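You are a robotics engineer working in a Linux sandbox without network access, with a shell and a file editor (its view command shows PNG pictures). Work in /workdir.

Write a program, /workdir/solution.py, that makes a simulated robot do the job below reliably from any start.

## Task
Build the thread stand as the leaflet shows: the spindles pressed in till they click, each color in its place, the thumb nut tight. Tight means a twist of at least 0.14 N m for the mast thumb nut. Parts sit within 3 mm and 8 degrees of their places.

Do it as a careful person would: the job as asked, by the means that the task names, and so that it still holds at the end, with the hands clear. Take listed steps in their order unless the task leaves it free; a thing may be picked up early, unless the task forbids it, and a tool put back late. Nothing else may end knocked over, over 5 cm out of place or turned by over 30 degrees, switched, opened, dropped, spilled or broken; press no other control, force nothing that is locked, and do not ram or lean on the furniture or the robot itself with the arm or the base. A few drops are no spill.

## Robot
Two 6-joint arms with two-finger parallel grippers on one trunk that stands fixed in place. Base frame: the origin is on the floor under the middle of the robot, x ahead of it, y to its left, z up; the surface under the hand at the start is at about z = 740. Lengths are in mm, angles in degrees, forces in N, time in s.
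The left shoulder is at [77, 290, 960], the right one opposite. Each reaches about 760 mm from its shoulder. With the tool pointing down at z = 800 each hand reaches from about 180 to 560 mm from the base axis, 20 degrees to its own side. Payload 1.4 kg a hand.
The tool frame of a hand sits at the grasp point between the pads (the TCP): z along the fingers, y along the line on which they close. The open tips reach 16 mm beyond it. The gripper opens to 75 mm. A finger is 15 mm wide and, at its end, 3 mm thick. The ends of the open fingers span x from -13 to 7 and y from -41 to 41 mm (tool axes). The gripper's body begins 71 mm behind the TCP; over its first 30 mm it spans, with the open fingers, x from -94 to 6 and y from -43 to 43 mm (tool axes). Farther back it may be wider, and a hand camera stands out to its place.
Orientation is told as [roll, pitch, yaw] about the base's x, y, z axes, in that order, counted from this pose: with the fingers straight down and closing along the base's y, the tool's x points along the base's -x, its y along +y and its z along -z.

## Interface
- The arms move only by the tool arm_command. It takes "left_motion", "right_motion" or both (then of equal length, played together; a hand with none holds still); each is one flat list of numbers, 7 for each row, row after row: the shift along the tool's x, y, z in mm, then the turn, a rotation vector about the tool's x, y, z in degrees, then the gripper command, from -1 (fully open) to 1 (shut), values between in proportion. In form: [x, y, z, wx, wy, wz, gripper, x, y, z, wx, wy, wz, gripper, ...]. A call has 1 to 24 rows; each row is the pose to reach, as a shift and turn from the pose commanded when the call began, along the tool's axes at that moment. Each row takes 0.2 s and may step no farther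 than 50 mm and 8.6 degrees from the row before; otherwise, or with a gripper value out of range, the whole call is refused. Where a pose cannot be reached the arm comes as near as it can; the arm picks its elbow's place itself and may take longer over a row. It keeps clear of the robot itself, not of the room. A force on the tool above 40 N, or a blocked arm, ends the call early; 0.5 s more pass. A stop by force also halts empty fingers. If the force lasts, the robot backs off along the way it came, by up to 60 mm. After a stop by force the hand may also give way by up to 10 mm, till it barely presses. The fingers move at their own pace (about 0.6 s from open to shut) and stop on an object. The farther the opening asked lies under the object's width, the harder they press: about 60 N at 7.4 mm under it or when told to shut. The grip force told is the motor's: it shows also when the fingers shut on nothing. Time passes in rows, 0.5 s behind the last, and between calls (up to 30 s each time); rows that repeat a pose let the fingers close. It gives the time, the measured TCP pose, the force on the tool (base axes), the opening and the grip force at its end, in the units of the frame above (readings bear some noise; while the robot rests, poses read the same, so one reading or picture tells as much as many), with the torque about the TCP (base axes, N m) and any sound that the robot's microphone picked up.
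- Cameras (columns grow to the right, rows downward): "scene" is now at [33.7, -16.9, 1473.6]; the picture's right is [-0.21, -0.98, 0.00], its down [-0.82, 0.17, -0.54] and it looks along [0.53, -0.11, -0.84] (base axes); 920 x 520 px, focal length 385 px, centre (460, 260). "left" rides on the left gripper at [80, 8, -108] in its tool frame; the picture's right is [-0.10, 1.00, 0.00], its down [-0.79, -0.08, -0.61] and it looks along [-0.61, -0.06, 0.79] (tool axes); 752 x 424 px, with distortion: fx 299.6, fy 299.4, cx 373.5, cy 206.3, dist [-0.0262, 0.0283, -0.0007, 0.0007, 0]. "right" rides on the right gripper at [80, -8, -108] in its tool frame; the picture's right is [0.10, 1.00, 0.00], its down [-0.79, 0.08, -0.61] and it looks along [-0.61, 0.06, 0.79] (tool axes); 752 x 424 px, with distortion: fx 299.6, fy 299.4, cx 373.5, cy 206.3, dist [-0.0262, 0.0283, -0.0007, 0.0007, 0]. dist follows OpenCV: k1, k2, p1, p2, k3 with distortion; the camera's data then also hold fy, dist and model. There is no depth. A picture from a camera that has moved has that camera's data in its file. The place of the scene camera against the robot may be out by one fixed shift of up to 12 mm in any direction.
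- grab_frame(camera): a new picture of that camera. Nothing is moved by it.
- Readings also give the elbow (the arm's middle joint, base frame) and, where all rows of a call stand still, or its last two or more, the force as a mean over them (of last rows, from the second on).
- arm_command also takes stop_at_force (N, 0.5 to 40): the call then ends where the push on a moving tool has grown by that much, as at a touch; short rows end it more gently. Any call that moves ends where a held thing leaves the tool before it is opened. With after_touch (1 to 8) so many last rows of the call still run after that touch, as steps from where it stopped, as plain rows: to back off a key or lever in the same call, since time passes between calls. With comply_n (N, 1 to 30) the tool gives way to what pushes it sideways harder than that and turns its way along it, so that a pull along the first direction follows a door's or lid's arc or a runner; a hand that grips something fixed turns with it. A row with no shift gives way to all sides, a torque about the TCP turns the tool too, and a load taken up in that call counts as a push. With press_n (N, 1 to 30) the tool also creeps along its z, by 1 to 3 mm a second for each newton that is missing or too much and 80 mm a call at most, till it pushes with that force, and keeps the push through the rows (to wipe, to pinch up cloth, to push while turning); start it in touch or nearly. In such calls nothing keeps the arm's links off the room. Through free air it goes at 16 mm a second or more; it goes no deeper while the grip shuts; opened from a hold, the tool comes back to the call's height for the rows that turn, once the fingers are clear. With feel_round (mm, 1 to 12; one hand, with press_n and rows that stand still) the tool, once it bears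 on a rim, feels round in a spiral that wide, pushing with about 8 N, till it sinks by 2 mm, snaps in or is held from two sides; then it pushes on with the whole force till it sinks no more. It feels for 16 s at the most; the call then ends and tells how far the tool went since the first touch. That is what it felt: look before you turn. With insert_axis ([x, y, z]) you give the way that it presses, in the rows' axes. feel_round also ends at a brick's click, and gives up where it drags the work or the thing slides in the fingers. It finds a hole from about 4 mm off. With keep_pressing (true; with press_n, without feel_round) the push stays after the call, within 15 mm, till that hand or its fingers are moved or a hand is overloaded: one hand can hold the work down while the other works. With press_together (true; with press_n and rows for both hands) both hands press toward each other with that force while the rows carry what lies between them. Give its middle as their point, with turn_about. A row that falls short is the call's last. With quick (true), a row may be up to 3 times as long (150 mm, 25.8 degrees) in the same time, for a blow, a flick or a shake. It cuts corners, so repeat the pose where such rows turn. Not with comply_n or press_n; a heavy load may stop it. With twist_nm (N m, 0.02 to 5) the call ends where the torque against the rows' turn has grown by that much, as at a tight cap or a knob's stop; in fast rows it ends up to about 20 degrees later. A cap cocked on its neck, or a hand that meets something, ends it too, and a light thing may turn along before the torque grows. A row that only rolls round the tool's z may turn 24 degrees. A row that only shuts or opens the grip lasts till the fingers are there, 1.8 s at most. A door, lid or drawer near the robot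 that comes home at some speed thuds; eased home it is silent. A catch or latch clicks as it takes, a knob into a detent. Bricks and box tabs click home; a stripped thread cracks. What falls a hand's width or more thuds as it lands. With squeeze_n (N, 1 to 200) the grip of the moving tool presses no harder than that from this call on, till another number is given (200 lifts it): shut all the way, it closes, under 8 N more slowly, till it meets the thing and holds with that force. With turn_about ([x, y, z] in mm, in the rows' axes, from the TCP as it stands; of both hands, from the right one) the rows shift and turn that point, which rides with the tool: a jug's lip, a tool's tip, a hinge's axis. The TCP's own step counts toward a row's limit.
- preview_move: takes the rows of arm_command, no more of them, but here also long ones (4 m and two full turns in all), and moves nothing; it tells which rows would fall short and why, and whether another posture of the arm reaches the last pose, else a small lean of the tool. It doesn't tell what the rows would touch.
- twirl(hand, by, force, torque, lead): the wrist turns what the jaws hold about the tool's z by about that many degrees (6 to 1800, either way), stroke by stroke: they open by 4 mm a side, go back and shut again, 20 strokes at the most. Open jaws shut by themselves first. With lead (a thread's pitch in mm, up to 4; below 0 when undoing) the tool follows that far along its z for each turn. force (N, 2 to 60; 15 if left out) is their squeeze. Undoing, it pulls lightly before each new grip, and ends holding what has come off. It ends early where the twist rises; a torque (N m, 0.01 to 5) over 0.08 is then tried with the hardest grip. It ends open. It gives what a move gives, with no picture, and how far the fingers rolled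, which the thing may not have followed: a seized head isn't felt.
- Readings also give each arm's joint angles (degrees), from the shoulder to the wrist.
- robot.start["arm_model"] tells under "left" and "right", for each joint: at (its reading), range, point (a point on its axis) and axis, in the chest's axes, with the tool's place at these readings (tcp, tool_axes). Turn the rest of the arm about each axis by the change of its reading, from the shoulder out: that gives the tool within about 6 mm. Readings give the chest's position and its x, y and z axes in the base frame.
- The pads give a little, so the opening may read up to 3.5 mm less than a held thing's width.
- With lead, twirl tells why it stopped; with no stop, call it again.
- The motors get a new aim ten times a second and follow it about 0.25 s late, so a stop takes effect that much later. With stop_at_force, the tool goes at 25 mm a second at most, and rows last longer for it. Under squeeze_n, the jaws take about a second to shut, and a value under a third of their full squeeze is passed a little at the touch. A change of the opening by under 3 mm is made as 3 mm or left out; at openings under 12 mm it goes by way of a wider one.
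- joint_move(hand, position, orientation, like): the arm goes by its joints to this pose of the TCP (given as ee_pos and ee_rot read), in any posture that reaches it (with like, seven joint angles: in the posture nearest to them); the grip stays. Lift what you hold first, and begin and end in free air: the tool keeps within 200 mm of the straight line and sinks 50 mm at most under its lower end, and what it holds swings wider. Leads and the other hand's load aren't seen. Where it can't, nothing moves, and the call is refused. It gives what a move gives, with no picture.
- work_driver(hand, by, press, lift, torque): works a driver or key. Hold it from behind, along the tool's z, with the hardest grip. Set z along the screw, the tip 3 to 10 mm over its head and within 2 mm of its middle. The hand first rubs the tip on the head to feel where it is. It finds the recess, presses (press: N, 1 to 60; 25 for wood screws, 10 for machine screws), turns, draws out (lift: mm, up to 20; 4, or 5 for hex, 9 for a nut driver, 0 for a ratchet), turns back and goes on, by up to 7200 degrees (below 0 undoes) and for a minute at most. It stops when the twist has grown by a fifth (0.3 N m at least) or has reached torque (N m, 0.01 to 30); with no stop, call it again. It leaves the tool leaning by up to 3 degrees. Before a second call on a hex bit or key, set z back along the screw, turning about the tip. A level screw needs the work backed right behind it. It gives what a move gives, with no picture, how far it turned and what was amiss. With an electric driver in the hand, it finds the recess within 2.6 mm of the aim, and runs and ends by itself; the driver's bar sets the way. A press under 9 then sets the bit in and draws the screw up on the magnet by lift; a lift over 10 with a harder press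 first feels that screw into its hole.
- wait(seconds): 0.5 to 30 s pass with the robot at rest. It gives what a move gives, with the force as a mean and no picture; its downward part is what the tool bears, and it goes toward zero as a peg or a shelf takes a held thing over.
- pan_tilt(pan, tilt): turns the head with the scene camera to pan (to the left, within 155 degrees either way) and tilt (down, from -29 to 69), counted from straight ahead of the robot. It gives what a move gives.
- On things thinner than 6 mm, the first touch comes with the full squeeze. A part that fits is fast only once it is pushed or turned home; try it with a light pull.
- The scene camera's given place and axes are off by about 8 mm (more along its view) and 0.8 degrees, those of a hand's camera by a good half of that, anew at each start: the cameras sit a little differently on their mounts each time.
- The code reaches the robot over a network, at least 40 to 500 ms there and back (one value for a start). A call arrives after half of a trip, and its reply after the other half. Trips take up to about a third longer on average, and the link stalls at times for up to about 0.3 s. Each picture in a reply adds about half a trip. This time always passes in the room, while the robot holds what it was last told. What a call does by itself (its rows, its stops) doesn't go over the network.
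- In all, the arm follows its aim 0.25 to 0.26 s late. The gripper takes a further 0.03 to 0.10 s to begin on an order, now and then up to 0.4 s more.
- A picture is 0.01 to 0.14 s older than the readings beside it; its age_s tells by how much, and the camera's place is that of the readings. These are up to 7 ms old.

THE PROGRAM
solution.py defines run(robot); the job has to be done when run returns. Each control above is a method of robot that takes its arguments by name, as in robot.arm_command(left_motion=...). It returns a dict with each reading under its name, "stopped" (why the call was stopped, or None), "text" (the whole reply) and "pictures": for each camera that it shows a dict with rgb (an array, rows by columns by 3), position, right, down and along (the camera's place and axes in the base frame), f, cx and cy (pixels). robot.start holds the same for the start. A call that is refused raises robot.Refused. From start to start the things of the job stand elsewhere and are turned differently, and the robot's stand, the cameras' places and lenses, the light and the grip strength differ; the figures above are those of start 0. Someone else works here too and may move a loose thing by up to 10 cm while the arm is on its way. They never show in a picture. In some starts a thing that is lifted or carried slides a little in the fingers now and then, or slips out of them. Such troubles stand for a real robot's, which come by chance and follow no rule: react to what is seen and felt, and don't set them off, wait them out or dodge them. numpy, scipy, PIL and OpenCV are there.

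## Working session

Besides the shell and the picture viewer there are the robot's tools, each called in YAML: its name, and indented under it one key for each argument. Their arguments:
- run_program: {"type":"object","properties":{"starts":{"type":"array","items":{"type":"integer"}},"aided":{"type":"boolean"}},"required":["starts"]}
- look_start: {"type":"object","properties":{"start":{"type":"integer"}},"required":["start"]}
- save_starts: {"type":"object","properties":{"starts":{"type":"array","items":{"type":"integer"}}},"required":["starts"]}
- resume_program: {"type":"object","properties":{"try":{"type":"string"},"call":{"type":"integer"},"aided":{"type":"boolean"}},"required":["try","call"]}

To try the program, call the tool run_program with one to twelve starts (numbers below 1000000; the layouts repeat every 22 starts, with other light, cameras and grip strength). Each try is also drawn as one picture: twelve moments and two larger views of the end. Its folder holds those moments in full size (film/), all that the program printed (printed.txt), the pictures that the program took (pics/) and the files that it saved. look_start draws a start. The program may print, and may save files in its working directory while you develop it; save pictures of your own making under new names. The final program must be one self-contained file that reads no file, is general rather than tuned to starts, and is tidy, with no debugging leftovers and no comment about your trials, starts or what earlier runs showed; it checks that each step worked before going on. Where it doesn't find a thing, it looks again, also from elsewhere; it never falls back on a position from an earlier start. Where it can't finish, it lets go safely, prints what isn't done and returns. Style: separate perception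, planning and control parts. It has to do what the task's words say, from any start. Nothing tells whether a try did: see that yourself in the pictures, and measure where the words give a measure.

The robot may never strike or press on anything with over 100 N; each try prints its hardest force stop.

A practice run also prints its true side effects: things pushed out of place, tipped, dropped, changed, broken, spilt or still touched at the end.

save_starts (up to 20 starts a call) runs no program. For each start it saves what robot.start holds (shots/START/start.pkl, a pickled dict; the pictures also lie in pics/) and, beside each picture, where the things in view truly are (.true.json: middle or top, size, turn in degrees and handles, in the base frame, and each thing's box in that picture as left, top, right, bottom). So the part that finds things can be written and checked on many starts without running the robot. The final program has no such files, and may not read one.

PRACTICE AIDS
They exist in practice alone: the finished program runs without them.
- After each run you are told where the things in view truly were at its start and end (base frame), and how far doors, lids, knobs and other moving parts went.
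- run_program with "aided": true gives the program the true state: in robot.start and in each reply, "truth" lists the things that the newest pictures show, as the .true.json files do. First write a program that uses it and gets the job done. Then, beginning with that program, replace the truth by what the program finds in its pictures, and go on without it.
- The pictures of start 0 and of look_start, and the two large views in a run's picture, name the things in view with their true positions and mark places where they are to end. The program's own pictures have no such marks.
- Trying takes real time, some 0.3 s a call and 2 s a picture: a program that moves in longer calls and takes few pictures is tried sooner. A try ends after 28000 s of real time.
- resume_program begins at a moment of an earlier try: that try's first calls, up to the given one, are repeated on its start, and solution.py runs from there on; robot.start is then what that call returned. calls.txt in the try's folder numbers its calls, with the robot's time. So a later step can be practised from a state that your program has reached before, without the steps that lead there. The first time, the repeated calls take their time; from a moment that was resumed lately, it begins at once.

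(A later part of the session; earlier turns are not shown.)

```bash
cd /workdir && cat src/m_fitting_in.py src/n_job.py
```

```text
import numpy as np
from l_finding import *
from tracing import trace

# ======================================================================== control: putting the parts together

TIGHT = 0.2  # N m


def line_up(world, arm, place):
    """Sets the held part right over its place, as both hands' cameras see it. Gives the pose that it is to go down to."""
    part, entry = arm.held, ENTRY[arm.held.kind]
    goal = world.pose_of(place)
    if norm(place_of(part.T) - place_of(raised(goal, entry + HOVER))) > 15:
        carry_over(world, arm, goal, entry + HOVER + 10)
    foot = apply(goal, (entry + part.shape.bounds[0][2] + HOVER) * Z)
    sights, is_pinned = [foot - place_of(arm.tool @ arm.mount)], False
    for attempt in range(4):
        if not is_pinned:
            helper = post_lookout(world, [other_arm(world, arm)], foot, subjects=[part, place.host], sights=sights,
                                  elevation=35.0, distance=180.0)
        seen = see_held(world, arm, helper)
        if seen is None:
            raise Mishap(f"the {part.name} doesn't show in the hand")
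        sights = (sights if attempt else []) + seen
        if attempt > 1 and not sights:
            raise Mishap("the stand isn't where it was")
        is_pinned = attempt > 1 or any(35 < angle_between(a, b) < 145 for a in sights for b in sights)
        goal = part.kind.like(world.pose_of(place), part.T)
        miss = difference(raised(goal, entry + HOVER), part.T)
        trace("line_up", arm, part, miss, is_pinned)
        arm.settle(raised(goal, entry + HOVER))
        if attempt and is_pinned and norm(miss[:2]) < 3 and norm(miss[3:]) < 2.5:
            break
    return goal


def tap_in(arm, goal, force=1.5):
    """Lowers the held part onto its entry, in the middle and then round it, till it goes in. Else it lifts it off."""
    entry, axis = ENTRY[arm.held.kind], axis_of(goal)
    spots = [np.zeros(3)] * 3 + list(1.1 * heading(np.arange(5) * 144)) + list(2.2 * heading(30 + np.arange(7) * 154))
    way = (place_of(raised(goal, entry - 1.5)) - place_of(arm.lead)) * (0.7, 0.7, 1)
    touching = nudged(arm.aim, difference(arm.calibration.reading_for(shifted(arm.tool, way)), arm.reading))
    above = arm.aim
    for spot in spots:
        descent = nudged(above, np.outer(eased(norm(place_of(touching - above)) / 3), difference(touching, above)))
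        arm.must_play(np.r_[[above], descent, arm.loaded(touching, -force * np.outer((0.5, 1), axis))])
        trace("bear", arm, goal)
        if height_over(goal, arm.lead) < entry - 2.5:
            return True
        landed = place_of(arm.lead) - place_of(raised(goal, height_over(goal, arm.lead)))
        touching = shifted(touching, 0.8 * (spot - landed))
        above = shifted(touching, 6 * axis)
    arm.glide(shifted(arm.tool, HOVER * axis), pace=3.0)
    return False


def rub(arm, goal, sideways, twist=0.0, down=3.0):
    """Presses the held part down lightly, pushing it round in a growing circle and turning it to and fro."""
    angles = 45.0 * np.arange(1, 25)
    size = np.minimum(np.linspace(0.5, 1.2, 24), np.linspace(6, 0, 24)).clip(max=1)
    start = nudged(arm.reading, np.r_[place_of(arm.aim - arm.reading) * (0.5, 0.5, 0), 0, 0, 0])
    axis = axis_of(goal) @ axes_of(arm.calibration.robot_base)
    pivot = apply(arm.reading, place_of(arm.in_hand))
    turned = pivoted(start, turn_about(axis, twist * size * np.sin(np.radians(angles * 2 / 3))), pivot)
    arm.must_play(arm.loaded(turned, sideways * size[:, None] * heading(angles) - down * axis_of(goal)))
    trace("rub", arm, goal)


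def slide_home(arm, goal, twist=0.0):
    """Lowers a part that has entered till it sits. Tells whether it does."""
    arm.glide(shifted(arm.tool, -height_over(goal, arm.lead) * axis_of(goal)), pace=6.0, force=-1.5 * axis_of(goal))
    trace("slid", arm, goal)
    for down in (3.0, 5.0, 8.0):
        if height_over(goal, arm.lead) < 1.5:
            break
        rub(arm, goal, 2.0, twist, down)
    return height_over(goal, arm.lead) < 3.0


def click_in(arm, goal):
    """Pushes the held part down its axis, harder each time, till it clicks. Tells whether it did."""
    shares = np.r_[eased(7), 1, 1, 1, 1 - eased(4)]
    for force in (24, 30, 35):
        arm.link.heard.clear()
        stopped = arm.play(arm.loaded(arm.reading, -np.outer(np.maximum(shares * force, 3), axis_of(goal))))
        trace("pressed", arm, goal, stopped)
        if any("snap" in sound or "click" in sound for sound in arm.link.heard):
            return True
    return False


def put_in(world, arm, place):
    """Fits the held part to its place and lets go."""
    part = arm.held
    for _ in range(2):
        goal = line_up(world, arm, place)
        has_entered = tap_in(arm, goal)
        world.base_was_touched()
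        if has_entered:
            break
    else:
        raise Mishap(f"the {part.name} doesn't go in")
    if part.kind is SPINDLE and not click_in(arm, goal):
        raise Mishap("the spindle doesn't click")
    if part.kind is not SPINDLE and not slide_home(arm, goal, 0.0 if part.kind.round else 3.0):
        raise Mishap(f"the {part.name} sticks on its way in")
    let_go(arm)


def centre_bar(world, bar, bias=0.0):
    """Turns the bar square to the base within its play, by shutting two fingers on one of its wires."""
    goal = pose(turn_about(Z, bias) @ axes_of(world.base), place_of(bar.T))
    plan = plan_pinch(world, bar, goal)
    if plan is None:
        raise Mishap("no hand can get at the guide bar's wires")
    arm, tool = plan
    park(world, other_arm(world, arm))
    arm.open_to(PINCH_OPENING)
    travel(world, arm, backed(tool, BACK_OFF))
    for distance in (20, 0):
        see_stand(world, arm)
        tool = shifted(tool, place_of(bar.T) - place_of(goal))
        goal = pose(axes_of(goal), place_of(bar.T))
        arm.glide(backed(tool, distance), pace=5.0)
    arm.settle(tool, across=0.8, along=3.0)
    arm.close(20)
    arm.open_to(PINCH_OPENING)
    arm.glide(backed(tool, BACK_OFF), pace=6.0)
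    see_stand(world, arm)
    trace("note", "bar", bar_skew(world, bar))


def bar_skew(world, bar):
    return difference(bar.T, world.base)[5]


class Screwing:
    """Turns the nut on its thread, stroke by stroke."""

    OPENING = 42.0

    def __init__(self, world, nut):
        self.world, self.nut, self.bar = world, nut, nut.place.host
        plan = plan_strokes(world, nut)
        if plan is None:
            raise Mishap("no hand can turn the thumb nut")
        self.arm, self.grip, self.first, self.last = plan

    def _tools(self, angles):
        return pose(turn_about(Z, angles), place_of(self.nut.T)) @ self.grip.holding

    @property
    def gap(self):
        return height_over(self.bar.T, self.nut.T) - BAR_THICKNESS

    def look(self):
        if not see_stand(self.world, self.arm, self.nut):
            raise Mishap("the thumb nut doesn't show on the mast")
        self.nut.place.offset = at(0, 0, BAR_THICKNESS + self.gap)
        trace("gap", self)

    def approach(self):
        park(self.world, other_arm(self.world, self.arm))
        self.arm.open_to(self.OPENING)
        travel(self.world, self.arm, backed(self._tools(self.first), BACK_OFF))
        for distance in (20, 0):
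            self.look()
            self.arm.glide(backed(self._tools(self.first), distance), pace=5.0)

    def leave(self):
        self.arm.glide(backed(self.arm.tool, BACK_OFF), pace=6.0)

    def stroke(self, squeeze, torque, span):
        """Grips the nut, turns it by span degrees at most and goes back. Tells whether it resisted with the torque."""
        arm, start = self.arm, self._tools(self.first)
        arm.settle(start, across=1.5, along=1.5, tries=3)
        angles = self.first + max(self.last - self.first, -span) * eased(13.3)
        aims = arm.calibration.reading_for(self._tools(angles))
        has_resisted = arm.close_and_twist(squeeze, aims, torque)
        trace("stroke", self, squeeze, has_resisted)
        if abs(arm.opening - self.grip.width) > 5:
            raise Mishap("the fingers missed the thumb nut")
        reached = norm(difference(aims, arm.reading)[:, 3:]).argmin()
        arm.open_to(self.OPENING, aims[reached::-1])
        return has_resisted

    def run_down(self, gap):
        """Spins the nut with a light grip till it is within gap mm of the bar, or resists."""
        for _ in range(14):
            self.look()
            strokes = int(np.clip((self.gap - gap) / 0.5, 1, 4))
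            if self.gap < gap or any(self.stroke(20, 0.11, 120) for _ in range(strokes)) and self.gap < 1.5:
                return
        raise Mishap("the thumb nut doesn't go down its thread")

    def tighten(self):
        """Turns the nut home, then on in short strokes till it resists with well over the twist that is asked for."""
        for _ in range(10):
            if self.stroke(20, 0.11, 120):
                break
            self.look()
        for squeeze in (32, 32, 32, 38, 38, 44, 44, 50, 50, 60):
            self.look()
            if self.stroke(squeeze, TIGHT, 25):
                return self.look()
        raise Mishap("the thumb nut doesn't get tight")
import numpy as np
from m_fitting_in import *
from tracing import trace

# ======================================================================== the job

ATTEMPTS = 7


class Job:
    """Builds the stand in the leaflet's order, and keeps a list of what is still to do."""

    def __init__(self, robot):
        self.link, self.world = Link(robot), World()
        self.world.arms = [Arm(self.link, "left"), Arm(self.link, "right")]
        self.to_do = ["bobbin", "mast", "spindles", "cone holders", "cones", "guide bar", "thumb nut on", "thumb nut tight"]
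        self.awkward = []

    def run(self):
        world = self.world
        colours = self.get_ready()
        self.fit(BOBBIN, [Place(BOBBIN_SEAT)])
        mast, = self.fit(MAST, [Place(MAST_SEAT)])
        spindles = self.fit(SPINDLE, [Place(seat) for seat in SPINDLE_SEATS])
        holders = self.fit(HOLDER, [Place(at(0, 0, COLLAR), spindle) for spindle in spindles])
        self.fit(CONE, [Place(at(0, 0, FLANGE), holder) for holder in holders], colours)
        bar, = self.fit(BAR, [Place(at(0, 0, MAST_SHOULDER), mast)])
        nut, = self.fit(NUT, [Place(at(0, 0, BAR_THICKNESS + THREAD_START), bar)])
        self.persist(self.screw_down, nut, bar)
        self.to_do.pop(0)

    def get_ready(self):
        """Finds everything. Gives the cones' colours from left to right."""
        world = self.world
        for arm in world.arms:
            arm.jump(parking_reading(arm))
        colours = survey_room(self.link, world)
        loose = [*(Part(CONE, colour=colour) for colour in colours), Part(NUT), *(Part(HOLDER) for _ in range(3)), Part(BOBBIN)]
        world.parts = [Part(MAST, MAST_ON_BEARERS, 1.0), Part(BAR, BAR_ON_BEARERS, 1.0),
                       *(Part(SPINDLE, seat, 1.0) for seat in RACK_SEATS), *loose]
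        find_stand(world)
        spot_parts(world)
        for arm in world.arms:
            self.persist(calibrate, world, arm)
        for part in sorted(world.placed(), key=lambda part: -part.middle[1]):
            if part.doubt > 2 and not self.persist(locate, world, part):
                part.T = None
        for part in loose:
            self.persist(make_sure_of, world, part)
        stand = [(shape, world.base @ T) for shape, T in FINISHED_STAND]
        self.awkward = [part for part in loose if part.kind is not BOBBIN and not stays_handy(world, part, stand)]
        trace("step", self, "ready")
        return colours

    def persist(self, action, *arguments):
        """Does the action, putting things right and trying again where it goes wrong."""
        for attempt in range(ATTEMPTS):
            try:
                if attempt:
                    self.recover(attempt)
                return action(*arguments)
            except Mishap as mishap:
                trace("mishap", self, mishap)
                last = mishap
        raise last

    def recover(self, attempt):
        """Draws the hands back and finds the stand again; every other time, a held part is put down."""
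        world = self.world
        for arm in world.arms:
            withdraw(world, arm)
        find_stand(world)
        for arm in world.arms:
            if arm.held and attempt % 2 == 0:
                put_aside(world, arm)

    def fit(self, kind, places, colours=None):
        """Puts a part of the kind at each of the places. Gives the parts."""
        parts = []
        for place, colour in zip(places, colours or [None] * len(places)):
            candidates = [part for part in self.world.parts if part.kind is kind and part.colour == colour and not part.place]
            part = min(candidates, key=lambda part: (part not in self.awkward, -part.middle[1] if part.T is not None else np.inf))
            self.awkward = [other for other in self.awkward if other is not part and not self.persist(self.move_aside, other)]
            self.persist(self.install, part, place)
            parts.append(part)
            trace("step", self, part.name)
        self.to_do.pop(0)
        return parts

    def move_aside(self, part):
        """Moves a part to a free spot if a hand can get at it. Tells whether it could."""
        make_sure_of(self.world, part)
        transfer = plan_staging(self.world, part)
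        trace("plan", part, transfer)
        if transfer:
            if not transfer.arm.held:
                take(self.world, part, transfer)
            set_down(self.world, transfer.arm, transfer.goal)
        return transfer is not None

    def fetch(self, part, place):
        """Gets the part into a hand that can bring it to its place, by way of free spots if need be. Gives that arm."""
        world = self.world
        for _ in range(5):
            make_sure_of(world, part)
            goal, rise = world.pose_of(place), ENTRY[part.kind] + HOVER
            transfer = plan_transfer(world, part, goal, rise + 10)
            trace("plan", part, transfer)
            if transfer is None:
                self.make_room(part)
                continue
            is_threaded = norm(place_of(part.T - goal)[:2]) < 5
            take(world, part, transfer, rise - height_over(goal, part.T) if is_threaded else LIFT)
            if transfer.final:
                return transfer.arm
            set_down(world, transfer.arm, transfer.goal)
        raise Mishap(f"no hand can bring the {part.name} to its place")

    def make_room(self, part):
        neighbours = [other for other in self.world.placed(part) if other.kind.round and not other.place
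                      and other.kind is not SPINDLE and norm(other.middle - part.middle) < 120]
        if not any(self.move_aside(other) for other in sorted(neighbours, key=lambda other: norm(other.middle - part.middle))):
            part.doubt = 8.0
            raise Mishap(f"no hand can get at the {part.name}")

    def install(self, part, place):
        world = self.world
        arm = next((arm for arm in world.arms if arm.held is part), None) or self.fetch(part, place)
        put_in(world, arm, place)
        miss = see_seated(world, world.arms, part, place)
        if miss is None or norm(miss[:3]) > 2.5 or norm(miss[3:5]) > 6:
            part.level, part.doubt = False, 12.0 if miss is None else 2.0
            raise Mishap(f"the {part.name} doesn't sit in its place")
        world.seat(part, place)

    def screw_down(self, nut, bar):
        screwing = Screwing(self.world, nut)
        screwing.approach()
        screwing.run_down(1.0)
        if abs(bar_skew(self.world, bar) - 1) > 1.5:
            screwing.leave()
            centre_bar(self.world, bar, 1.5)
            screwing.approach()
        trace("step", self, "run down")
        screwing.tighten()
        screwing.leave()

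    def finish(self):
        """Puts down what is still held, and takes the hands away."""
        for arm in self.world.arms:
            try:
                withdraw(self.world, arm)
                if arm.held:
                    put_aside(self.world, arm)
                park(self.world, arm)
            except Mishap as mishap:
                print(f"The {arm.name} hand couldn't be cleared: {mishap}.")


def run(robot):
    job = Job(robot)
    try:
        job.run()
        print("The thread stand is built.")
    except Mishap as mishap:
        print(f"Stopped: {mishap}. Not done: {', '.join(job.to_do)}.")
    finally:
        job.finish()
```

```bash
cd /workdir && cat dev/solution_dev.py dev/tracing.py dev/fake.py dev/lg.sh dev/ed.py
```

```text
import sys;sys.path[:0]=['/workdir/src','/workdir/dev']
import n_job,tracing,traceback
def run(robot):
    try: n_job.run(tracing.Spy(robot))
    except Exception: tracing.log(traceback.format_exc());print(traceback.format_exc())
    finally: tracing.log('END',tracing.STATE['clock']);tracing.save()
"development traces"
import time,pickle,numpy as np,cv2,traceback,sys
np.set_printoptions(precision=2,suppress=True,linewidth=200)
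from a_geometry import *
STATE={'truth':[],'n':0,'origin':np.zeros(3),'file':None,'t0':time.time(),'clock':0}
SHOTS=[]
def log(*a):
    if STATE['file'] is None: STATE['file']=open('log.txt','w',buffering=1)
    print(f"#{STATE['n']}",*a,file=STATE['file'])
NAMES={'bobbin':'wound bobbin','thumb nut':'mast thumb nut','mast':'square mast'}
def truth_of(part,T=None):
    T=part.T if T is None else T
    if T is None: return None
    ts=[t for t in STATE['truth'] if 'centre' in t and (t['name']==NAMES.get(part.name,part.name) or part.colour and t['name']==part.colour+' thread cone')]
    return min(ts,key=lambda t:norm(np.array(t['centre'])-STATE['origin']-apply(T,part.shape.middle))) if ts else None
def err(part,T=None):
    t=truth_of(part,T)
    if not t: return ''
    T=part.T if T is None else T;m=part.shape.middle if part.kind.name!='cone' else np.array([0,0,29.])
    return f"err{(apply(T,m)-(np.array(t['centre'])-STATE['origin'])).round(1)} tilt {angle_between(axis_of(T),Z):.1f}/{t['tilt']}"
def tru(*names): return ' '.join(f"{t['name'].split()[-1]}{np.array(t['centre'])-STATE['origin']} y{t['yaw']} t{t['tilt']}" for t in STATE['truth'] if t['name'] in names)
def dump(view,items,tag):
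    SHOTS.append(dict(jpg=cv2.imencode('.png',view.rgb.astype(np.uint8))[1],camera=view.camera,focal=view.focal,centre=view.centre,dist=view.distortion,blocked=np.packbits(view.blocked),tag=f"{tag}#{STATE['n']}",cam='hand',items=items,truth=STATE['truth'],origin=STATE['origin'],occ=[T for s,T in view.occluders]));view.shot=len(SHOTS)-1
def save(): pickle.dump(SHOTS,open('shots.pkl','wb'))
def desc(T):
    z=axis_of(T);return f"az{bearing(z):.0f} tilt{angle_between(z,-Z):.0f} lean{np.degrees(np.arcsin(T[2,1])):.0f}"
def state(arm,goal):
    d=difference(arm.lead,goal);return f"off{d} push{arm.push.round(1)} F{arm.read('ft_force')} w{arm.opening}"
def checkpoint(job,name):
    from c_things import Kind,Grip,BOBBIN,NUT,HOLDER,CONE,SPINDLE,MAST,BAR
    K=[BOBBIN,NUT,HOLDER,CONE,SPINDLE,MAST,BAR];link=job.link;r=link.robot;link.robot=None;rd=link.readings;link.readings=None
    class P(pickle.Pickler):
        def persistent_id(s,o):
            if isinstance(o,Kind): return ('k',o.name)
            for k in K:
                if o is k.shape: return ('s',k.name)
    P(open(f'cp_{name}.pkl','wb')).dump((job,STATE['origin'],STATE['n']));link.robot=r;link.readings=rd
def restore(robot,path):
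    from c_things import BOBBIN,NUT,HOLDER,CONE,SPINDLE,MAST,BAR
    class U(pickle.Unpickler):
        def persistent_load(s,i): k=[k for k in (BOBBIN,NUT,HOLDER,CONE,SPINDLE,MAST,BAR) if k.name==i[1]][0];return k if i[0]=='k' else k.shape
    job,o,STATE['n']=U(open(path,'rb')).load();job.link.robot=Spy(robot);STATE['origin']=o;job.link.readings=robot.start;return job
def trace(what,*a):
    if what=='anchor':
        sg,arm,view,f=a;dump(view,[],arm.name[0]);view.arm=arm
        log('   look',view.shot,arm.name[0],'sup',' '.join(f'{f.support(b):.2f}/{len(f.matches(b))}' for b in sg.bodies if len(f.matches(b))),'ign',len(view.ignored),'tw',f.twists.get(view.freedoms[0],np.zeros(6)).round(1))
    elif what=='find':
        sg,part,body,f=a
        if f.support()<.4: log('  WEAK find',part.name,'sup %.2f n %d'%(f.support(),len(f.matches())),err(part,f.pose(body)))
        sg.subject=part
    elif what=='recognise':
        part,sup,T,level,overlap,there=a;SHOTS[-1]['items']=SHOTS[-1]['items']+[(part.kind.name,T)]
        log('  recognise',part.name,len(SHOTS)-1,'sup %.2f'%sup,'level',level,'overlap %.0f'%overlap,there,apply(T,part.shape.middle).round(),err(part,T))
    elif what=='conclude':
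        sg,f=a
        for v in sg.views:
            SHOTS[v.shot]['camera']=v.arm.tool@v.arm.mount;SHOTS[v.shot]['items']=[('base',sg.world.base)]+[(p.kind.name,p.T) for p in sg.world.placed()]
        p=getattr(sg,'subject',None)
        if p in sg.parts:
            b=sg.parts[p];log('   fit',p.name,[v.shot for v in sg.views],' '.join(f'{f.support(b,v):.2f}/{len(f.matches(b,v))}' for v in sg.views),f.twists[b.freedoms[0]].round(1),err(p),'base',difference(sg.world.base,np.eye(4))[[0,1,5]].round(1))
    elif what=='lookout': z=axis_of(a[2]);log('   lookout',a[0].name[0],'cost %.1f az %.0f tilt %.0f'%(a[1],bearing(z),angle_between(z,-Z)),place_of(a[2]).round(),'legs',a[3] and len(a[3])-1)
    elif what=='closed': log('  closed',a[1].name,'w',a[0].opening,'g',a[0].read('grip_force'),'off',difference(a[0].tool,a[2]).round(1))
    elif what=='line_up': log('  line_up',a[1].name,'miss',a[2].round(1),a[3])
    elif what in('bear','turn','rub','slid','pressed'): log(' ',what,state(*a[:2]),*a[2:])
    elif what=='plan':
        p,t=a;log(' PLAN',p.name,p.middle.round(),t and f"{t.arm.name} final={t.final} cost {t.cost:.1f} {desc(p.T@t.tool_on_part)} hold {desc(t.grip.holding)} to {place_of(t.goal).round()}")
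    elif what=='set_down': log('  set_down',a[0].name,err(a[0]))
    elif what=='gap': log('  gap %.2f'%a[0].gap,'skew %.1f'%difference(a[0].bar.T,a[0].world.base)[5],tru('mast thumb nut','guide bar','thread stand base'))
    elif what=='stroke': s=a[0];log('  stroke',*a[1:],'turned %.0f'%(bearing(axis_of(s.arm.tool))-s.first),'dz %.1f'%(s.arm.tool-s._tools(s.first))[2,3],'M',s.arm.read('ft_torque'),'w',s.arm.opening)
    elif what=='step': log('STEP',a[1],'clock',STATE['clock'],'real %.0f'%(time.time()-STATE['t0']),'cpu %.0f'%time.process_time());checkpoint(a[0],STATE['n']);save()
    elif what=='mishap': log('MISHAP',a[1],'@',' < '.join(f.name for f in traceback.extract_tb(a[1].__traceback__)[:0:-1]));checkpoint(a[0],STATE['n']);save()
    else: log(' ',*a)
class Spy:
    KNOWN=('left','right','chest','head','clock','text','truth','pictures','arm_model','taken')
    def __init__(s,robot):
        s.robot=robot;s.start=robot.start;s.Refused=robot.Refused;STATE['truth']=robot.start.get('truth') or [];s.prev={};s.orient()
    def orient(s):
        for t in STATE['truth']:
            if t['name']=='square mast' and not STATE['origin'].any(): b=t['centre'];STATE['origin']=np.array([b[0]-133.5,round((b[1]-185)/10)*10,751.])
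    def __getattr__(s,name):
        def call(**k):
            try: r=getattr(s.robot,name)(**k)
            finally: STATE['n']+=1
            STATE['truth']=r.get('truth') or STATE['truth'];STATE['clock']=r.get('clock',STATE['clock']);s.orient()
            if name!='grab_frame':
                extra=[l for l in r['text'].split('\n') if l and not l.startswith(s.KNOWN)]
                if extra: log('  !',name,*[e[:260] for e in extra])
            return r
        return call
"kinematic stand-in for the robot, for catching coding errors"
import sys,os,pickle,cv2
sys.path[:0]=['/workdir/src','/workdir/dev']
import e_calibration,c_things
e_calibration.find_camera_mount=lambda v,side,o:c_things.camera_mount(side)
from offline import *
from scipy.spatial.transform import Rotation
TN={BOBBIN:'wound bobbin',NUT:'mast thumb nut',MAST:'square mast'}
COL={BOBBIN:(110,105,115),NUT:(30,30,30),HOLDER:(235,235,235),SPINDLE:(90,90,90),MAST:(120,120,125),BAR:(230,230,230),'red':(180,30,30),'blue':(30,60,160),'yellow':(200,170,30)}
class Fake:
    class Refused(Exception): pass
    def __init__(s,i):
        s.w,s.o=make(i);s.st=pickle.load(open(f'/workdir/shots/{i}/start.pkl','rb'));s.clock=0;s.held={'left':None,'right':None};s.op={'left':75.,'right':75.}
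        s.T={h:pose(Rotation.from_euler('xyz',s.st[h+'_ee_rot'],degrees=True).as_matrix()@DOWN,s.st[h+'_ee_pos']) for h in s.op};s.aim=dict(s.T);s.W=at(*-s.o);s.heard='';s.start=s.reply()
    def reply(s):
        r=dict(stopped=None,text=s.heard,clock=s.clock,pictures={});s.heard=''
        for h,T in s.T.items(): r.update({h+'_ee_pos':place_of(T).round(1).tolist(),h+'_ee_rot':Rotation.from_matrix(axes_of(T)@DOWN).as_euler('xyz',degrees=True).round(1).tolist(),h+'_grip_width':s.op[h],h+'_grip_force':0,h+'_ft_force':[0,0,0],h+'_ft_torque':[0,0,0]})
        r['truth']=[dict(name=p.colour+' thread cone' if p.colour else TN.get(p.kind,p.name),centre=(apply(p.T,(0,0,29) if p.colour else p.shape.middle)+s.o).round().tolist(),yaw=float(bearing(axis_of(p.T))),tilt=round(float(angle_between(axis_of(p.T),Z)))) for p in s.w.parts]
        return r
    def go(s,h,T):
        s.aim[h]=T
        if s.held[h]:
            p,ih=s.held[h];P=s.W@T@ih;seats=[(BOBBIN_SEAT,{BOBBIN:0}),(MAST_SEAT,{MAST:0,BAR:191,NUT:199})]+[(q,{SPINDLE:0,HOLDER:4,CONE:8}) for q in SPINDLE_SEATS]
            for S,d in seats:
                if p.kind in d and norm((P-S)[:2,3])<25 and P[2,3]<S[2,3]+d[p.kind]:
                    if p.kind is SPINDLE and P[2,3]<S[2,3]-20: s.heard='heard: snap'
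                    T=shifted(T,place_of(S)+d[p.kind]*Z-place_of(P)) if P[2,3]>S[2,3]+d[p.kind]-5 else s.T[h]
            p.T=s.W@T@ih
        s.T[h]=T
    def joint_move(s,hand,position,orientation,like=None):
        s.go(hand,pose(Rotation.from_euler('xyz',orientation,degrees=True).as_matrix()@DOWN,position));s.clock+=2;return s.reply()
    def pan_tilt(s,pan,tilt): return s.reply()
    def wait(s,seconds): return s.reply()
    def arm_command(s,left_motion=None,right_motion=None,**k):
        h='left' if left_motion else 'right';R=np.array(left_motion or right_motion).reshape(-1,7);A=s.aim[h];prev=np.eye(4);assert len(R)<=24
        for r in R:
            D=pose(turn(r[3:6]),r[:3]);d=difference(D,prev);prev=D
            if norm(d[:3])>50 or norm(d[3:])>8.6: raise s.Refused(f'row too long {d}')
            s.go(h,A@D)
        want=(1-R[-1,6])/2*75;s.clock+=.2*len(R)+.5
        if s.held[h] and want>s.op[h]:
            p=s.held[h][0];s.held[h]=None
            if p.kind.round and 5<angle_between(axis_of(p.T),Z)<40: p.T=settled(p,p.T)
        if not s.held[h]:
            s.op[h]=want
            if want<1:
                tool=s.W@s.T[h]
                for p in s.w.parts:
                    if min(p.shape.distance(apply(inverse(p.T),apply(tool,[(0,0,z) for z in range(0,15,2)]))))<2:
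                        g=min(((g,U) for g in p.kind.grips for U in p.kind.turns),key=lambda gu:np.abs(p.T@gu[1]@gu[0].closing-tool)@[30,30,30,1]@np.ones(4))
                        s.held[h]=(p,inverse(tool)@p.T@g[1]@g[0].closing@inverse(g[0].holding));s.op[h]=g[0].width-1
        return s.reply()
    def grab_frame(s,camera):
        if camera=='scene':
            C=at(34,-17,1474)@pose(turn_about(Y,145)@turn_about(Z,-90));pic=dict(rgb=np.zeros((520,920,3),np.uint8),f=385,cx=460,cy=260)
        else: C=s.T[camera]@camera_mount(1 if camera=='left' else -1);pic=dict(rgb=np.zeros((424,752,3),np.uint8),f=299.6,fy=299.4,cx=373.5,cy=206.3,dist=[-.0262,.0283,-.0007,.0007,0])
        pic.update(position=C[:3,3],right=C[:3,0],down=C[:3,1],along=C[:3,2]);v=View(pic);v.camera=s.W@C;im=np.zeros((4*pic['rgb'].shape[0],4*pic['rgb'].shape[1],3),np.uint8);im[:]=(150,160,160)
        its=[(BOARD,np.eye(4),(180,160,120),9e3),(BASE,np.eye(4),(120,170,150),8e3)]+[(p.shape,p.T,COL[p.colour or p.kind],None) for p in s.w.parts]+[(gripper_shape(round(s.op[h])),s.W@s.T[h],(40,40,40),None) for h in s.T]
        faces=[]
        for sh,T,c,d in its:
            for cs,pl in zip(sh.corners,sh.solids):
                P=apply(T,cs);e=apply(inverse(T),v.eye)
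                for n in pl:
                    if n[:3]@e+n[3]>0:
                        F=P[np.abs(cs@n[:3]+n[3])<.05];L=v.local(F)
                        if len(F)>2 and (L[:,2]>5).all(): faces.append((d-cs[:,2].max() if d else norm(P.mean(0)-v.eye),F,np.array(c)*(.75+.25*(axes_of(T)@n[:3])@unit([-.3,.4,1]))))
        for d,F,c in sorted(faces,key=lambda f:-f[0]):
            H=F[cv2.convexHull(v.project(F).astype(np.float32),returnPoints=False).ravel()];H=np.concatenate([np.linspace(a,b,12) for a,b in zip(H,np.roll(H,-1,0))])
            cv2.fillPoly(im,[np.rint((v.project(H)*4+1.5)*16).astype(np.int32)],c.tolist(),8,4)
        pic['rgb']=cv2.resize(im,None,fx=.25,fy=.25,interpolation=cv2.INTER_AREA);r=s.reply();r['pictures']={camera:pic};return r
if __name__=='__main__':
    os.makedirs('/tmp/fake',exist_ok=True);os.chdir('/tmp/fake');sys.path.insert(0,'/workdir');import e_calibration,h_control
    for m in(e_calibration,h_control): m.find_camera_mount=lambda v,side,o:camera_mount(side)
    import i_survey;i_survey.read_leaflet=lambda v:(('red','yellow','blue'),Shape().block((280,400),(180,580),(0,280)))
    import solution;solution.run(Fake(int(sys.argv[1])))
#!/bin/bash
# lg.sh [run-glob] [grep -v pattern]
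d=$(ls -d /workdir/runs/${1:-*} | tail -1); sed 's/  */ /g; s/\[ /[/g; s/ \]/]/g' $d/log.txt | grep -v "${2:-zzzz}" | cut -c1-${3:-200}
def sub(path,old,new,count=1):
    s=open(path).read();assert old in s,(path,old);open(path,'w').write(s.replace(old,new,count))
def between(path,a,b,new):
    s=open(path).read();i=s.index(a);j=s.index(b,i) if b else len(s);open(path,'w').write(s[:i]+new+s[j:])
```

```bash
cd /workdir && export OMP_NUM_THREADS=1 OPENBLAS_NUM_THREADS=1 && sed -i "s/'red':(180,30,30),'blue':(30,60,160),'yellow':(200,170,30)/'red':(160,60,55),'blue':(67,98,150),'yellow':(201,167,60)/" dev/fake.py && (time timeout 560 python3 dev/fake.py 11) 2>&1 | tail -20; grep -v "look\|fit " /tmp/fake/log.txt | sed 's/  */ /g' | cut -c1-170 | tail -60
```

```text
Stopped: the left arm has no free way. Not done: mast, spindles, cone holders, cones, guide bar, thumb nut on, thumb nut tight.
The left hand couldn't be cleared: the left arm has no free way.

real	0m30.812s
user	0m30.735s
sys	0m0.130s
#4 board 0.7380090116706994
#5 base 0.6185032854534573 [-0.44 -0.14 0. 0. 0. 0.01]
#29 recognise cone holder 6 sup 0.64 level True overlap -25 True [-31. 357. 14.] err[0.4 0.9 0.1] tilt 0.0/0
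#31 recognise cone holder 7 sup 0.64 level True overlap -25 True [ 62. 239. 14.] err[0.2 1.2 0.1] tilt 0.1/0
#34 recognise cone holder 8 sup 0.66 level False overlap -24 True [-85. 234. 9.] err[ 2. 0.7 -2.3] tilt 26.1/26
#37 recognise bobbin 9 sup 0.60 level True overlap -25 True [124. 26. 6.] err[ 0.4 1.1 -0.1] tilt 0.0/0
#40 recognise thumb nut 10 sup 0.60 level True overlap -25 True [-108. -57. -4.] err[0. 0.8 0.5] tilt 0.0/0
#43 recognise blue cone 11 sup 0.69 level True overlap -25 True [ -30. -263. 31.] err[0.4 1.3 0.1] tilt 0.0/0
#45 recognise red cone 12 sup 0.69 level True overlap -25 True [ 66. -338. 31.] err[0.1 0.8 0.1] tilt 0.0/0
#47 recognise yellow cone 13 sup 0.68 level True overlap -25 True [ 3. -405. 20.] err[0.5 1.1 0.1] tilt 0.1/0
#47 STEP ready clock 68.1 real 19 cpu 19
#47 PLAN bobbin [124. 26. 6.] left final=True cost 0.8 az-30 tilt40 lean-0 hold az0 tilt40 lean0 to [ 39. -80. 22.]
#57 closed bobbin w 19.5 g 0.0 off [-0.1 0.2 1.2 0. 0. -0.1]
#59 WEAK find bobbin sup 0.39 n 131 err[0.9 0.9 0.3] tilt 1.2/0
#65 WEAK find bobbin sup 0.39 n 131 err[ 1.2 1.3 -0.1] tilt 0.1/1
#65 line_up bobbin miss [ 0.7 -0.3 -9.7 -0.5 -0.6 -0. ] True
#69 WEAK find bobbin sup 0.39 n 131 err[ 0.8 1.1 -0.3] tilt 0.7/1
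#69 line_up bobbin miss [-0.1 -0.1 -1.6 0.1 0.1 0. ] True
#70 bear off[-6.52 4.71 5.3 1.1 1.48 -0.01] push[-0. 0. 0.] F[0. 0. 0.] w19.5
#71 slid off[ 0. -0.04 -0.45 1.65 2.26 -0.05] push[-2.6 1.8 0.8] F[0. 0. 0.] w19.5
#76 seated bobbin [ 0.07 -0.01 0.13 0.82 2.31 0. ]
#76 STEP bobbin clock 106.3 real 21 cpu 22
#76 PLAN mast [134. 184. 14.] left final=True cost 4.0 az23 tilt26 lean24 hold az0 tilt80 lean0 to [39. 0. 10.]
#87 closed mast w 11.0 g 0.0 off [-0.3 -0. 1.1 -0.1 0. 0. ]
#95 line_up mast miss [ -2.6 3.9 -11.4 0.4 0.5 1.3] False
#101 line_up mast miss [ 0.2 -0.8 -0.7 0. -0.1 -0.4] False
#106 line_up mast miss [-1.2 -1.3 0. -0.3 0.3 -0.2] True
#108 bear off[-7.12 5.63 15.66 1.73 1.81 -0.07] push[-0. 0. 0.] F[0. 0. 0.] w11.0
#109 slid off[-0.2 0.13 -0.8 2.94 3.28 -0.16] push[-12.4 4. 3.9] F[0. 0. 0.] w11.0
#114 seated mast [ 0.47 -0.97 8.1 3.12 3.02 -0.27]
#114 MISHAP the mast doesn't sit in its place @ install
#115 base 0.0 [ 0.01 0.15 0. -0. -0. 0.15]
#115 MISHAP the left arm has no free way @ travel < park < find_stand < recover
#116 base 0.0 [ 0.01 0.15 0. -0. -0. 0.15]
#116 MISHAP the left arm has no free way @ travel < park < find_stand < recover
#117 base 0.0 [ 0.01 0.15 0. -0. -0. 0.15]
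#117 MISHAP the left arm has no free way @ travel < park < find_stand < recover
#118 base 0.0 [ 0.01 0.15 0. -0. -0. 0.15]
#118 MISHAP the left arm has no free way @ travel < park < find_stand < recover
#119 base 0.0 [ 0.01 0.15 0. -0. -0. 0.15]
#119 MISHAP the left arm has no free way @ travel < park < find_stand < recover
#120 base 0.0 [ 0.01 0.15 0. -0. -0. 0.15]
#120 MISHAP the left arm has no free way @ travel < park < find_stand < recover
#122 END 177.79999999999998
```

run_program:
  starts: [11,2,12,15]
  aided: true

```text
start 11: the program ran to its end; ended at 278 s after 146 calls; force stops 0; side effects: none; picture: runs/023_start11/film.png
truly, at the start (base frame, mm): cone holder middle [566.0, 268.0, 765.0], turned 33.0 degrees; red thread cone middle [570.0, -309.0, 780.0], turned 59.0 degrees; cone holder middle [417.0, 263.0, 762.0], turned -17.0 degrees; yellow thread cone middle [507.0, -376.0, 769.0], turned -5.0 degrees; cone holder middle [473.0, 386.0, 765.0], turned 144.0 degrees; blue thread cone middle [474.0, -234.0, 780.0], turned 144.0 degrees; square mast middle [638.0, 214.0, 765.0], turned 44.0 degrees; guide bar middle [627.0, -170.0, 763.0], turned -90.0 degrees; wound bobbin middle [628.0, 55.0, 757.0], turned -90.0 degrees; spindle middle [473.0, 282.0, 797.0], turned -90.0 degrees; spindle middle [473.0, 240.0, 797.0], turned -90.0 degrees; spindle middle [473.0, 198.0, 797.0], turned -90.0 degrees; mast thumb nut middle [396.0, -28.0, 747.0], turned 95.0 degrees; thread stand base middle [505.0, 30.0, 771.0], turned -90.0 degrees; thread stand parts board middle [558.0, 30.0, 753.0], turned -90.0 degrees
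truly, at the end (base frame, mm): red thread cone middle [570.0, -309.0, 780.0], turned 59.0 degrees; yellow thread cone middle [507.0, -376.0, 769.0], turned -5.0 degrees; blue thread cone middle [494.0, -289.0, 780.0], turned 143.0 degrees; square mast middle [543.0, 30.0, 866.0], turned 0.0 degrees; guide bar middle [627.0, -170.0, 763.0], turned -90.0 degrees; wound bobbin middle [543.0, -50.0, 779.0], turned -101.0 degrees; mast thumb nut middle [396.0, -28.0, 747.0], turned 95.0 degrees; thread stand base middle [504.0, 30.0, 771.0], turned -90.0 degrees; thread stand parts board middle [558.0, 30.0, 753.0], turned -90.0 degrees
truly, parts that move: jar sealer head slides from 0 (shut) to 36 (open) mm: 0.2 at the start, 0.2 to 0.2 on the way, 0.2 at the end
Stopped: the left arm has no free way. Not done: spindles, cone holders, cones, guide bar, thumb nut on, thumb nut tight.
The left hand couldn't be cleared: the left arm has no free way.

start 2: the program ran to its end; ended at 530 s after 206 calls; force stops 0; side effects: none; picture: runs/023_start2/film.png
truly, at the start (base frame, mm): cone holder middle [472.0, 355.0, 765.0], turned -104.0 degrees; red thread cone middle [484.0, -203.0, 780.0], turned 100.0 degrees; yellow thread cone middle [483.0, -283.0, 780.0], turned 136.0 degrees; cone holder middle [702.0, 136.0, 754.0], turned -140.0 degrees; blue thread cone middle [351.0, 112.0, 769.0], turned 130.0 degrees; square mast middle [588.0, 215.0, 765.0], turned 44.0 degrees; guide bar middle [577.0, -170.0, 763.0], turned -90.0 degrees; wound bobbin middle [333.0, -46.0, 746.0], turned 22.0 degrees; spindle middle [423.0, 282.0, 797.0], turned -90.0 degrees; spindle middle [423.0, 240.0, 797.0], turned -90.0 degrees; spindle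 middle [423.0, 198.0, 797.0], turned -90.0 degrees; mast thumb nut middle [397.0, -180.0, 758.0], turned 94.0 degrees; thread stand base middle [455.0, 30.0, 771.0], turned -90.0 degrees; thread stand parts board middle [508.0, 30.0, 753.0], turned -90.0 degrees; yellow t-shirt middle [610.0, -456.0, 768.0], its own corners (two of the hem, then the upper outer ends) [[547.0, -438.0, 742.0], [575.0, -525.0, 742.0], [606.0, -552.0, 741.0], [566.0, -374.0, 741.0]], the middle of its top edge [709.0, -477.0, 742.0], 20% lying open
truly, at the end (base frame, mm): cone holder middle [472.0, 355.0, 765.0], turned -104.0 degrees; red thread cone middle [484.0, -203.0, 780.0], turned 100.0 degrees; cone holder middle [564.0, 401.0, 762.0], turned 12.0 degrees; yellow thread cone middle [483.0, -283.0, 780.0], turned 136.0 degrees; cone holder middle [702.0, 136.0, 754.0], turned -140.0 degrees; blue thread cone middle [314.0, 71.0, 769.0], turned 129.0 degrees; square mast middle [588.0, 215.0, 765.0], turned 44.0 degrees; guide bar middle [577.0, -170.0, 763.0], turned -90.0 degrees; wound bobbin middle [333.0, -46.0, 746.0], turned 22.0 degrees; spindle middle [423.0, 282.0, 797.0], turned -90.0 degrees; spindle middle [423.0, 240.0, 797.0], turned -90.0 degrees; spindle middle [423.0, 198.0, 797.0], turned -90.0 degrees; mast thumb nut middle [397.0, -180.0, 758.0], turned 94.0 degrees; canning lid middle [530.0, 730.0, 951.0], turned -10.0 degrees; jar sealer middle [315.0, 830.0, 970.0], turned 0.0 degrees; new plum jam jar middle [530.0, 730.0, 896.0], turned -10.0 degrees
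truly, parts that move: jar sealer head slides from 0 (shut) to 36 (open) mm: 0.2 at the start, 0.2 to 0.2 on the way, 0.2 at the end
Stopped: the right arm has no free way. Not done: bobbin, mast, spindles, cone holders, cones, guide bar, thumb nut on, thumb nut tight.

start 12: the program ran to its end; ended at 255 s after 138 calls; force stops 0; side effects: none; picture: runs/023_start12/film.png
truly, at the start (base frame, mm): cone holder middle [566.0, 285.0, 765.0], turned -12.0 degrees; red thread cone middle [377.0, 120.0, 769.0], turned -10.0 degrees; cone holder middle [531.0, 463.0, 754.0], turned 47.0 degrees; yellow thread cone middle [611.0, -264.0, 780.0], turned 107.0 degrees; cone holder middle [391.0, 372.0, 754.0], turned -38.0 degrees; blue thread cone middle [538.0, -266.0, 780.0], turned -72.0 degrees; square mast middle [638.0, 265.0, 765.0], turned 46.0 degrees; guide bar middle [627.0, -120.0, 763.0], turned -90.0 degrees; wound bobbin middle [628.0, 105.0, 757.0], turned -90.0 degrees; spindle middle [473.0, 332.0, 797.0], turned -90.0 degrees; spindle middle [473.0, 290.0, 797.0], turned -90.0 degrees; spindle middle [473.0, 248.0, 797.0], turned -90.0 degrees; mast thumb nut middle [430.0, -180.0, 758.0], turned -59.0 degrees; jar sealer head middle [320.0, 871.0, 1027.0], slid to 0.2 (shut 0.0, open 36.0); yellow t-shirt middle [660.0, -406.0, 768.0], its own corners (two of the hem, then the upper outer ends) [[597.0, -388.0, 742.0], [626.0, -475.0, 742.0], [656.0, -502.0, 741.0], [616.0, -324.0, 741.0]], the middle of its top edge [760.0, -427.0, 742.0], 20% lying open; jar sealer middle [365.0, 880.0, 970.0], turned 0.0 degrees
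truly, at the end (base frame, mm): cone holder middle [566.0, 285.0, 765.0], turned -12.0 degrees; yellow thread cone middle [611.0, -264.0, 780.0], turned 107.0 degrees; blue thread cone middle [538.0, -266.0, 780.0], turned -72.0 degrees; square mast middle [543.0, 80.0, 866.0], turned 1.0 degrees; guide bar middle [627.0, -120.0, 763.0], turned -90.0 degrees; wound bobbin middle [543.0, 0.0, 779.0], turned -92.0 degrees; mast thumb nut middle [430.0, -180.0, 758.0], turned -59.0 degrees; thread stand base middle [504.0, 80.0, 771.0], turned -90.0 degrees; thread stand parts board middle [558.0, 80.0, 753.0], turned -90.0 degrees
truly, parts that move: jar sealer head slides from 0 (shut) to 36 (open) mm: 0.2 at the start, 0.2 to 0.2 on the way, 0.2 at the end
Stopped: the left arm has no free way. Not done: mast, spindles, cone holders, cones, guide bar, thumb nut on, thumb nut tight.
The left hand couldn't be cleared: the left arm has no free way.

start 15: the program ran to its end; ended at 314 s after 170 calls; force stops 0; side effects: none; picture: runs/023_start15/film.png
truly, at the start (base frame, mm): cone holder middle [682.0, 164.0, 765.0], turned -101.0 degrees; red thread cone middle [375.0, -219.0, 769.0], turned -3.0 degrees; cone holder middle [434.0, 201.0, 765.0], turned -65.0 degrees; cone holder middle [558.0, 277.0, 754.0], turned -163.0 degrees; blue thread cone middle [381.0, -317.0, 769.0], turned -16.0 degrees; square mast middle [638.0, 64.0, 765.0], turned 45.0 degrees; guide bar middle [627.0, -320.0, 763.0], turned -90.0 degrees; wound bobbin middle [370.0, -69.0, 746.0], turned -37.0 degrees; spindle middle [473.0, 132.0, 797.0], turned -90.0 degrees; spindle middle [473.0, 90.0, 797.0], turned -90.0 degrees; spindle middle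 [473.0, 48.0, 797.0], turned -90.0 degrees; mast thumb nut middle [465.0, -319.0, 758.0], turned -148.0 degrees; jar sealer middle [365.0, 680.0, 970.0], turned 0.0 degrees; jar sealer pump middle [435.0, 700.0, 996.0], slid to -0.0 (shut 0.0, open 40.0); thread stand base middle [504.0, -120.0, 771.0], turned -90.0 degrees; canning lid middle [580.0, 580.0, 951.0], turned -10.0 degrees
truly, at the end (base frame, mm): cone holder middle [682.0, 164.0, 765.0], turned -101.0 degrees; red thread cone middle [375.0, -219.0, 769.0], turned -3.0 degrees; cone holder middle [434.0, 201.0, 765.0], turned -65.0 degrees; yellow thread cone middle [537.0, -307.0, 780.0], turned -20.0 degrees; cone holder middle [558.0, 277.0, 754.0], turned -163.0 degrees; blue thread cone middle [381.0, -317.0, 769.0], turned -16.0 degrees; square mast middle [543.0, -120.0, 866.0], turned -90.0 degrees; guide bar middle [627.0, -320.0, 763.0], turned -90.0 degrees; wound bobbin middle [543.0, -200.0, 779.0], turned -90.0 degrees; spindle middle [473.0, 132.0, 797.0], turned -90.0 degrees; spindle middle [473.0, 90.0, 797.0], turned -90.0 degrees; spindle middle [473.0, 48.0, 797.0], turned -90.0 degrees; mast thumb nut middle [465.0, -319.0, 758.0], turned -148.0 degrees; jar sealer middle [365.0, 680.0, 970.0], turned 0.0 degrees; canning lid middle [580.0, 580.0, 951.0], turned -10.0 degrees; new plum jam jar middle [580.0, 580.0, 896.0], turned -10.0 degrees
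truly, parts that move: jar sealer pump slides from 0 (shut) to 40 (open) mm: -0 at the start, -0 to -0 on the way, -0 at the end
Stopped: the right arm has no free way. Not done: mast, spindles, cone holders, cones, guide bar, thumb nut on, thumb nut tight.
```

```bash
cd /workdir && dev/lg.sh "023_start11" "look\|fit " 180 | head -90
```

```text
#4 board 0.6747350694753143
#4 leaflet ('red', 'yellow', 'blue') 0.9421982436863743 0.47554672419653776 269.0 302.0
#5 base 0.7853578364690796 [0.05 -0.14 0. 0. 0. -0.12]
#28 recognise cone holder 6 sup 0.72 level True overlap -25 True [-31. 356. 14.] err[0.5 0.1 0.2] tilt 0.0/0
#30 recognise cone holder 7 sup 0.72 level True overlap -25 True [62. 238. 14.] err[0.8 0.3 0.2] tilt 0.0/0
#33 recognise cone holder 8 sup 0.67 level False overlap -22 True [-75. 232. -3.] err[12.3 -0.9 -14.3] tilt 122.5/26
#36 recognise bobbin 9 sup 0.61 level True overlap -25 True [123. 25. 6.] err[-0.1 0.3 -0.1] tilt 0.1/0
#39 recognise thumb nut 10 sup 0.72 level True overlap -25 True [-108. -58. -3.] err[0.2 0.3 0.6] tilt 0.0/0
#42 recognise blue cone 11 sup 0.39 level False overlap -25 False [-61. -253. 28.] err[-48.8 66.3 -0.3] tilt 115.4/0
#44 recognise blue cone 12 sup 0.24 level True overlap -25 False [-5. -266. 19.] err[5.9 51. -9.7] tilt 96.3/0
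#46 recognise red cone 13 sup 0.79 level True overlap -25 True [66. -339. 31.] err[0.4 -0.3 0.] tilt 0.1/0
#48 recognise yellow cone 14 sup 0.73 level True overlap -25 True [4. -407. 20.] err[1. -0.5 -0.1] tilt 0.2/0
#54 recognise blue cone 15 sup 0.82 level True overlap -25 True [-10. -319. 31.] err[0.4 0.2 0.] tilt 0.0/0
#54 STEP ready clock 111.7 real 104 cpu 20
#54 PLAN cone holder [-75. 232. -3.] None
#54 PLAN bobbin [123. 25. 6.] left final=True cost 0.8 az-20 tilt40 lean-0 hold az0 tilt40 lean0 to [39. -80. 22.]
#66 closed bobbin w 19.2 g 16.3 off [2. 0.5 1.3 0.2 -0.2 -0.]
#75 line_up bobbin miss [2.5 1.3 -11.6 0.9 -1.3 0.] True
#83 line_up bobbin miss [-1.5 -1.6 1.6 0.8 0.1 -0.] True
#87 bear off[1. 1.05 12.04 0.18 -0.08 0.28] push[-0.7 0.2 -0.4] F[3.1 -1.8 -0.5] w19.2
#88 slid off[0.95 1.28 1.09 0.21 -0.32 0.23] push[0.2 -0.1 -1.8] F[-0.3 0.2 1.1] w19.2
#93 seated bobbin [0.25 -0.17 0.47 -0.76 -2.82 0.01]
#93 STEP bobbin clock 187.1 real 204 cpu 22
#93 PLAN cone holder [-75. 232. -3.] None
#93 PLAN mast [134. 184. 14.] left final=True cost 4.3 az0 tilt24 lean24 hold az0 tilt90 lean0 to [39. 1. 10.]
#106 closed mast w 11.2 g 53.4 off [1.9 0.5 1.7 0.2 -0.2 0.1]
#114 line_up mast miss [4.8 -6.3 -5.6 -1.1 -1.2 -0.8] False
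#123 line_up mast miss [-0.1 -0.6 1.6 -0. -0.1 -0.2] True
#124 bear off[0.15 1.08 27.95 0.29 0.53 0.56] push[0.7 -0.2 -1.] F[0.6 0.7 -0.5] w11.2
#125 bear off[0.14 0.3 26.31 0.03 0.37 0.2] push[0.4 -0.2 -0.7] F[1. 0.3 -0.1] w11.2
#126 slid off[0.09 0.63 -0.91 0.04 0.43 0.03] push[-0.4 0.2 -1.2] F[-0.9 0.3 2.5] w11.2
#131 seated mast [0.47 0.68 -0.26 0.02 0.15 -0.71]
#131 STEP mast clock 257.7 real 321 cpu 25
#131 PLAN cone holder [-75. 232. -3.] None
#131 PLAN spindle [-31. 252. 47.] left final=True cost 0.1 az0 tilt35 lean0 hold az0 tilt35 lean0 to [-25. 76. 18.]
#134 MISHAP the left arm has no free way @ travel < take < fetch < install
#135 base 0.6871006928338875 [-0.48 -0.03 0. 0. -0. -0.61]
#135 PLAN spindle [-31. 252. 47.] left final=True cost 0.1 az0 tilt35 lean0 hold az0 tilt35 lean0 to [-25. 75. 18.]
#136 MISHAP the left arm has no free way @ travel < take < fetch < install
#137 base 0.6790823862990282 [-0.5 -0.16 0. 0. -0. -0.45]
#137 PLAN spindle [-31. 252. 47.] left final=True cost 0.1 az0 tilt35 lean0 hold az0 tilt35 lean0 to [-25. 75. 18.]
#138 MISHAP the left arm has no free way @ travel < take < fetch < install
#139 base 0.6859078313759467 [-0.41 -0.18 0. 0. -0. -0.44]
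#139 PLAN spindle [-31. 252. 47.] left final=True cost 0.1 az0 tilt35 lean0 hold az0 tilt35 lean0 to [-25. 75. 18.]
#140 MISHAP the left arm has no free way @ travel < take < fetch < install
#141 base 0.6794969351129082 [-0.56 -0.17 0. 0. -0. -0.59]
#141 PLAN spindle [-31. 252. 47.] left final=True cost 0.1 az0 tilt35 lean0 hold az0 tilt35 lean0 to [-25. 75. 18.]
#142 MISHAP the left arm has no free way @ travel < take < fetch < install
#143 base 0.6796791604451267 [-0.66 -0.09 0. 0. -0. -0.62]
#143 PLAN spindle [-31. 252. 47.] left final=True cost 0.1 az0 tilt35 lean0 hold az0 tilt35 lean0 to [-25. 75. 18.]
#144 MISHAP the left arm has no free way @ travel < take < fetch < install
#145 base 0.6798961718820471 [-0.58 -0.11 0. 0. -0. -0.62]
#145 PLAN spindle [-31. 252. 47.] left final=True cost 0.1 az0 tilt35 lean0 hold az0 tilt35 lean0 to [-25. 75. 18.]
#146 MISHAP the left arm has no free way @ travel < take < fetch < install
#146 END 277.4
```

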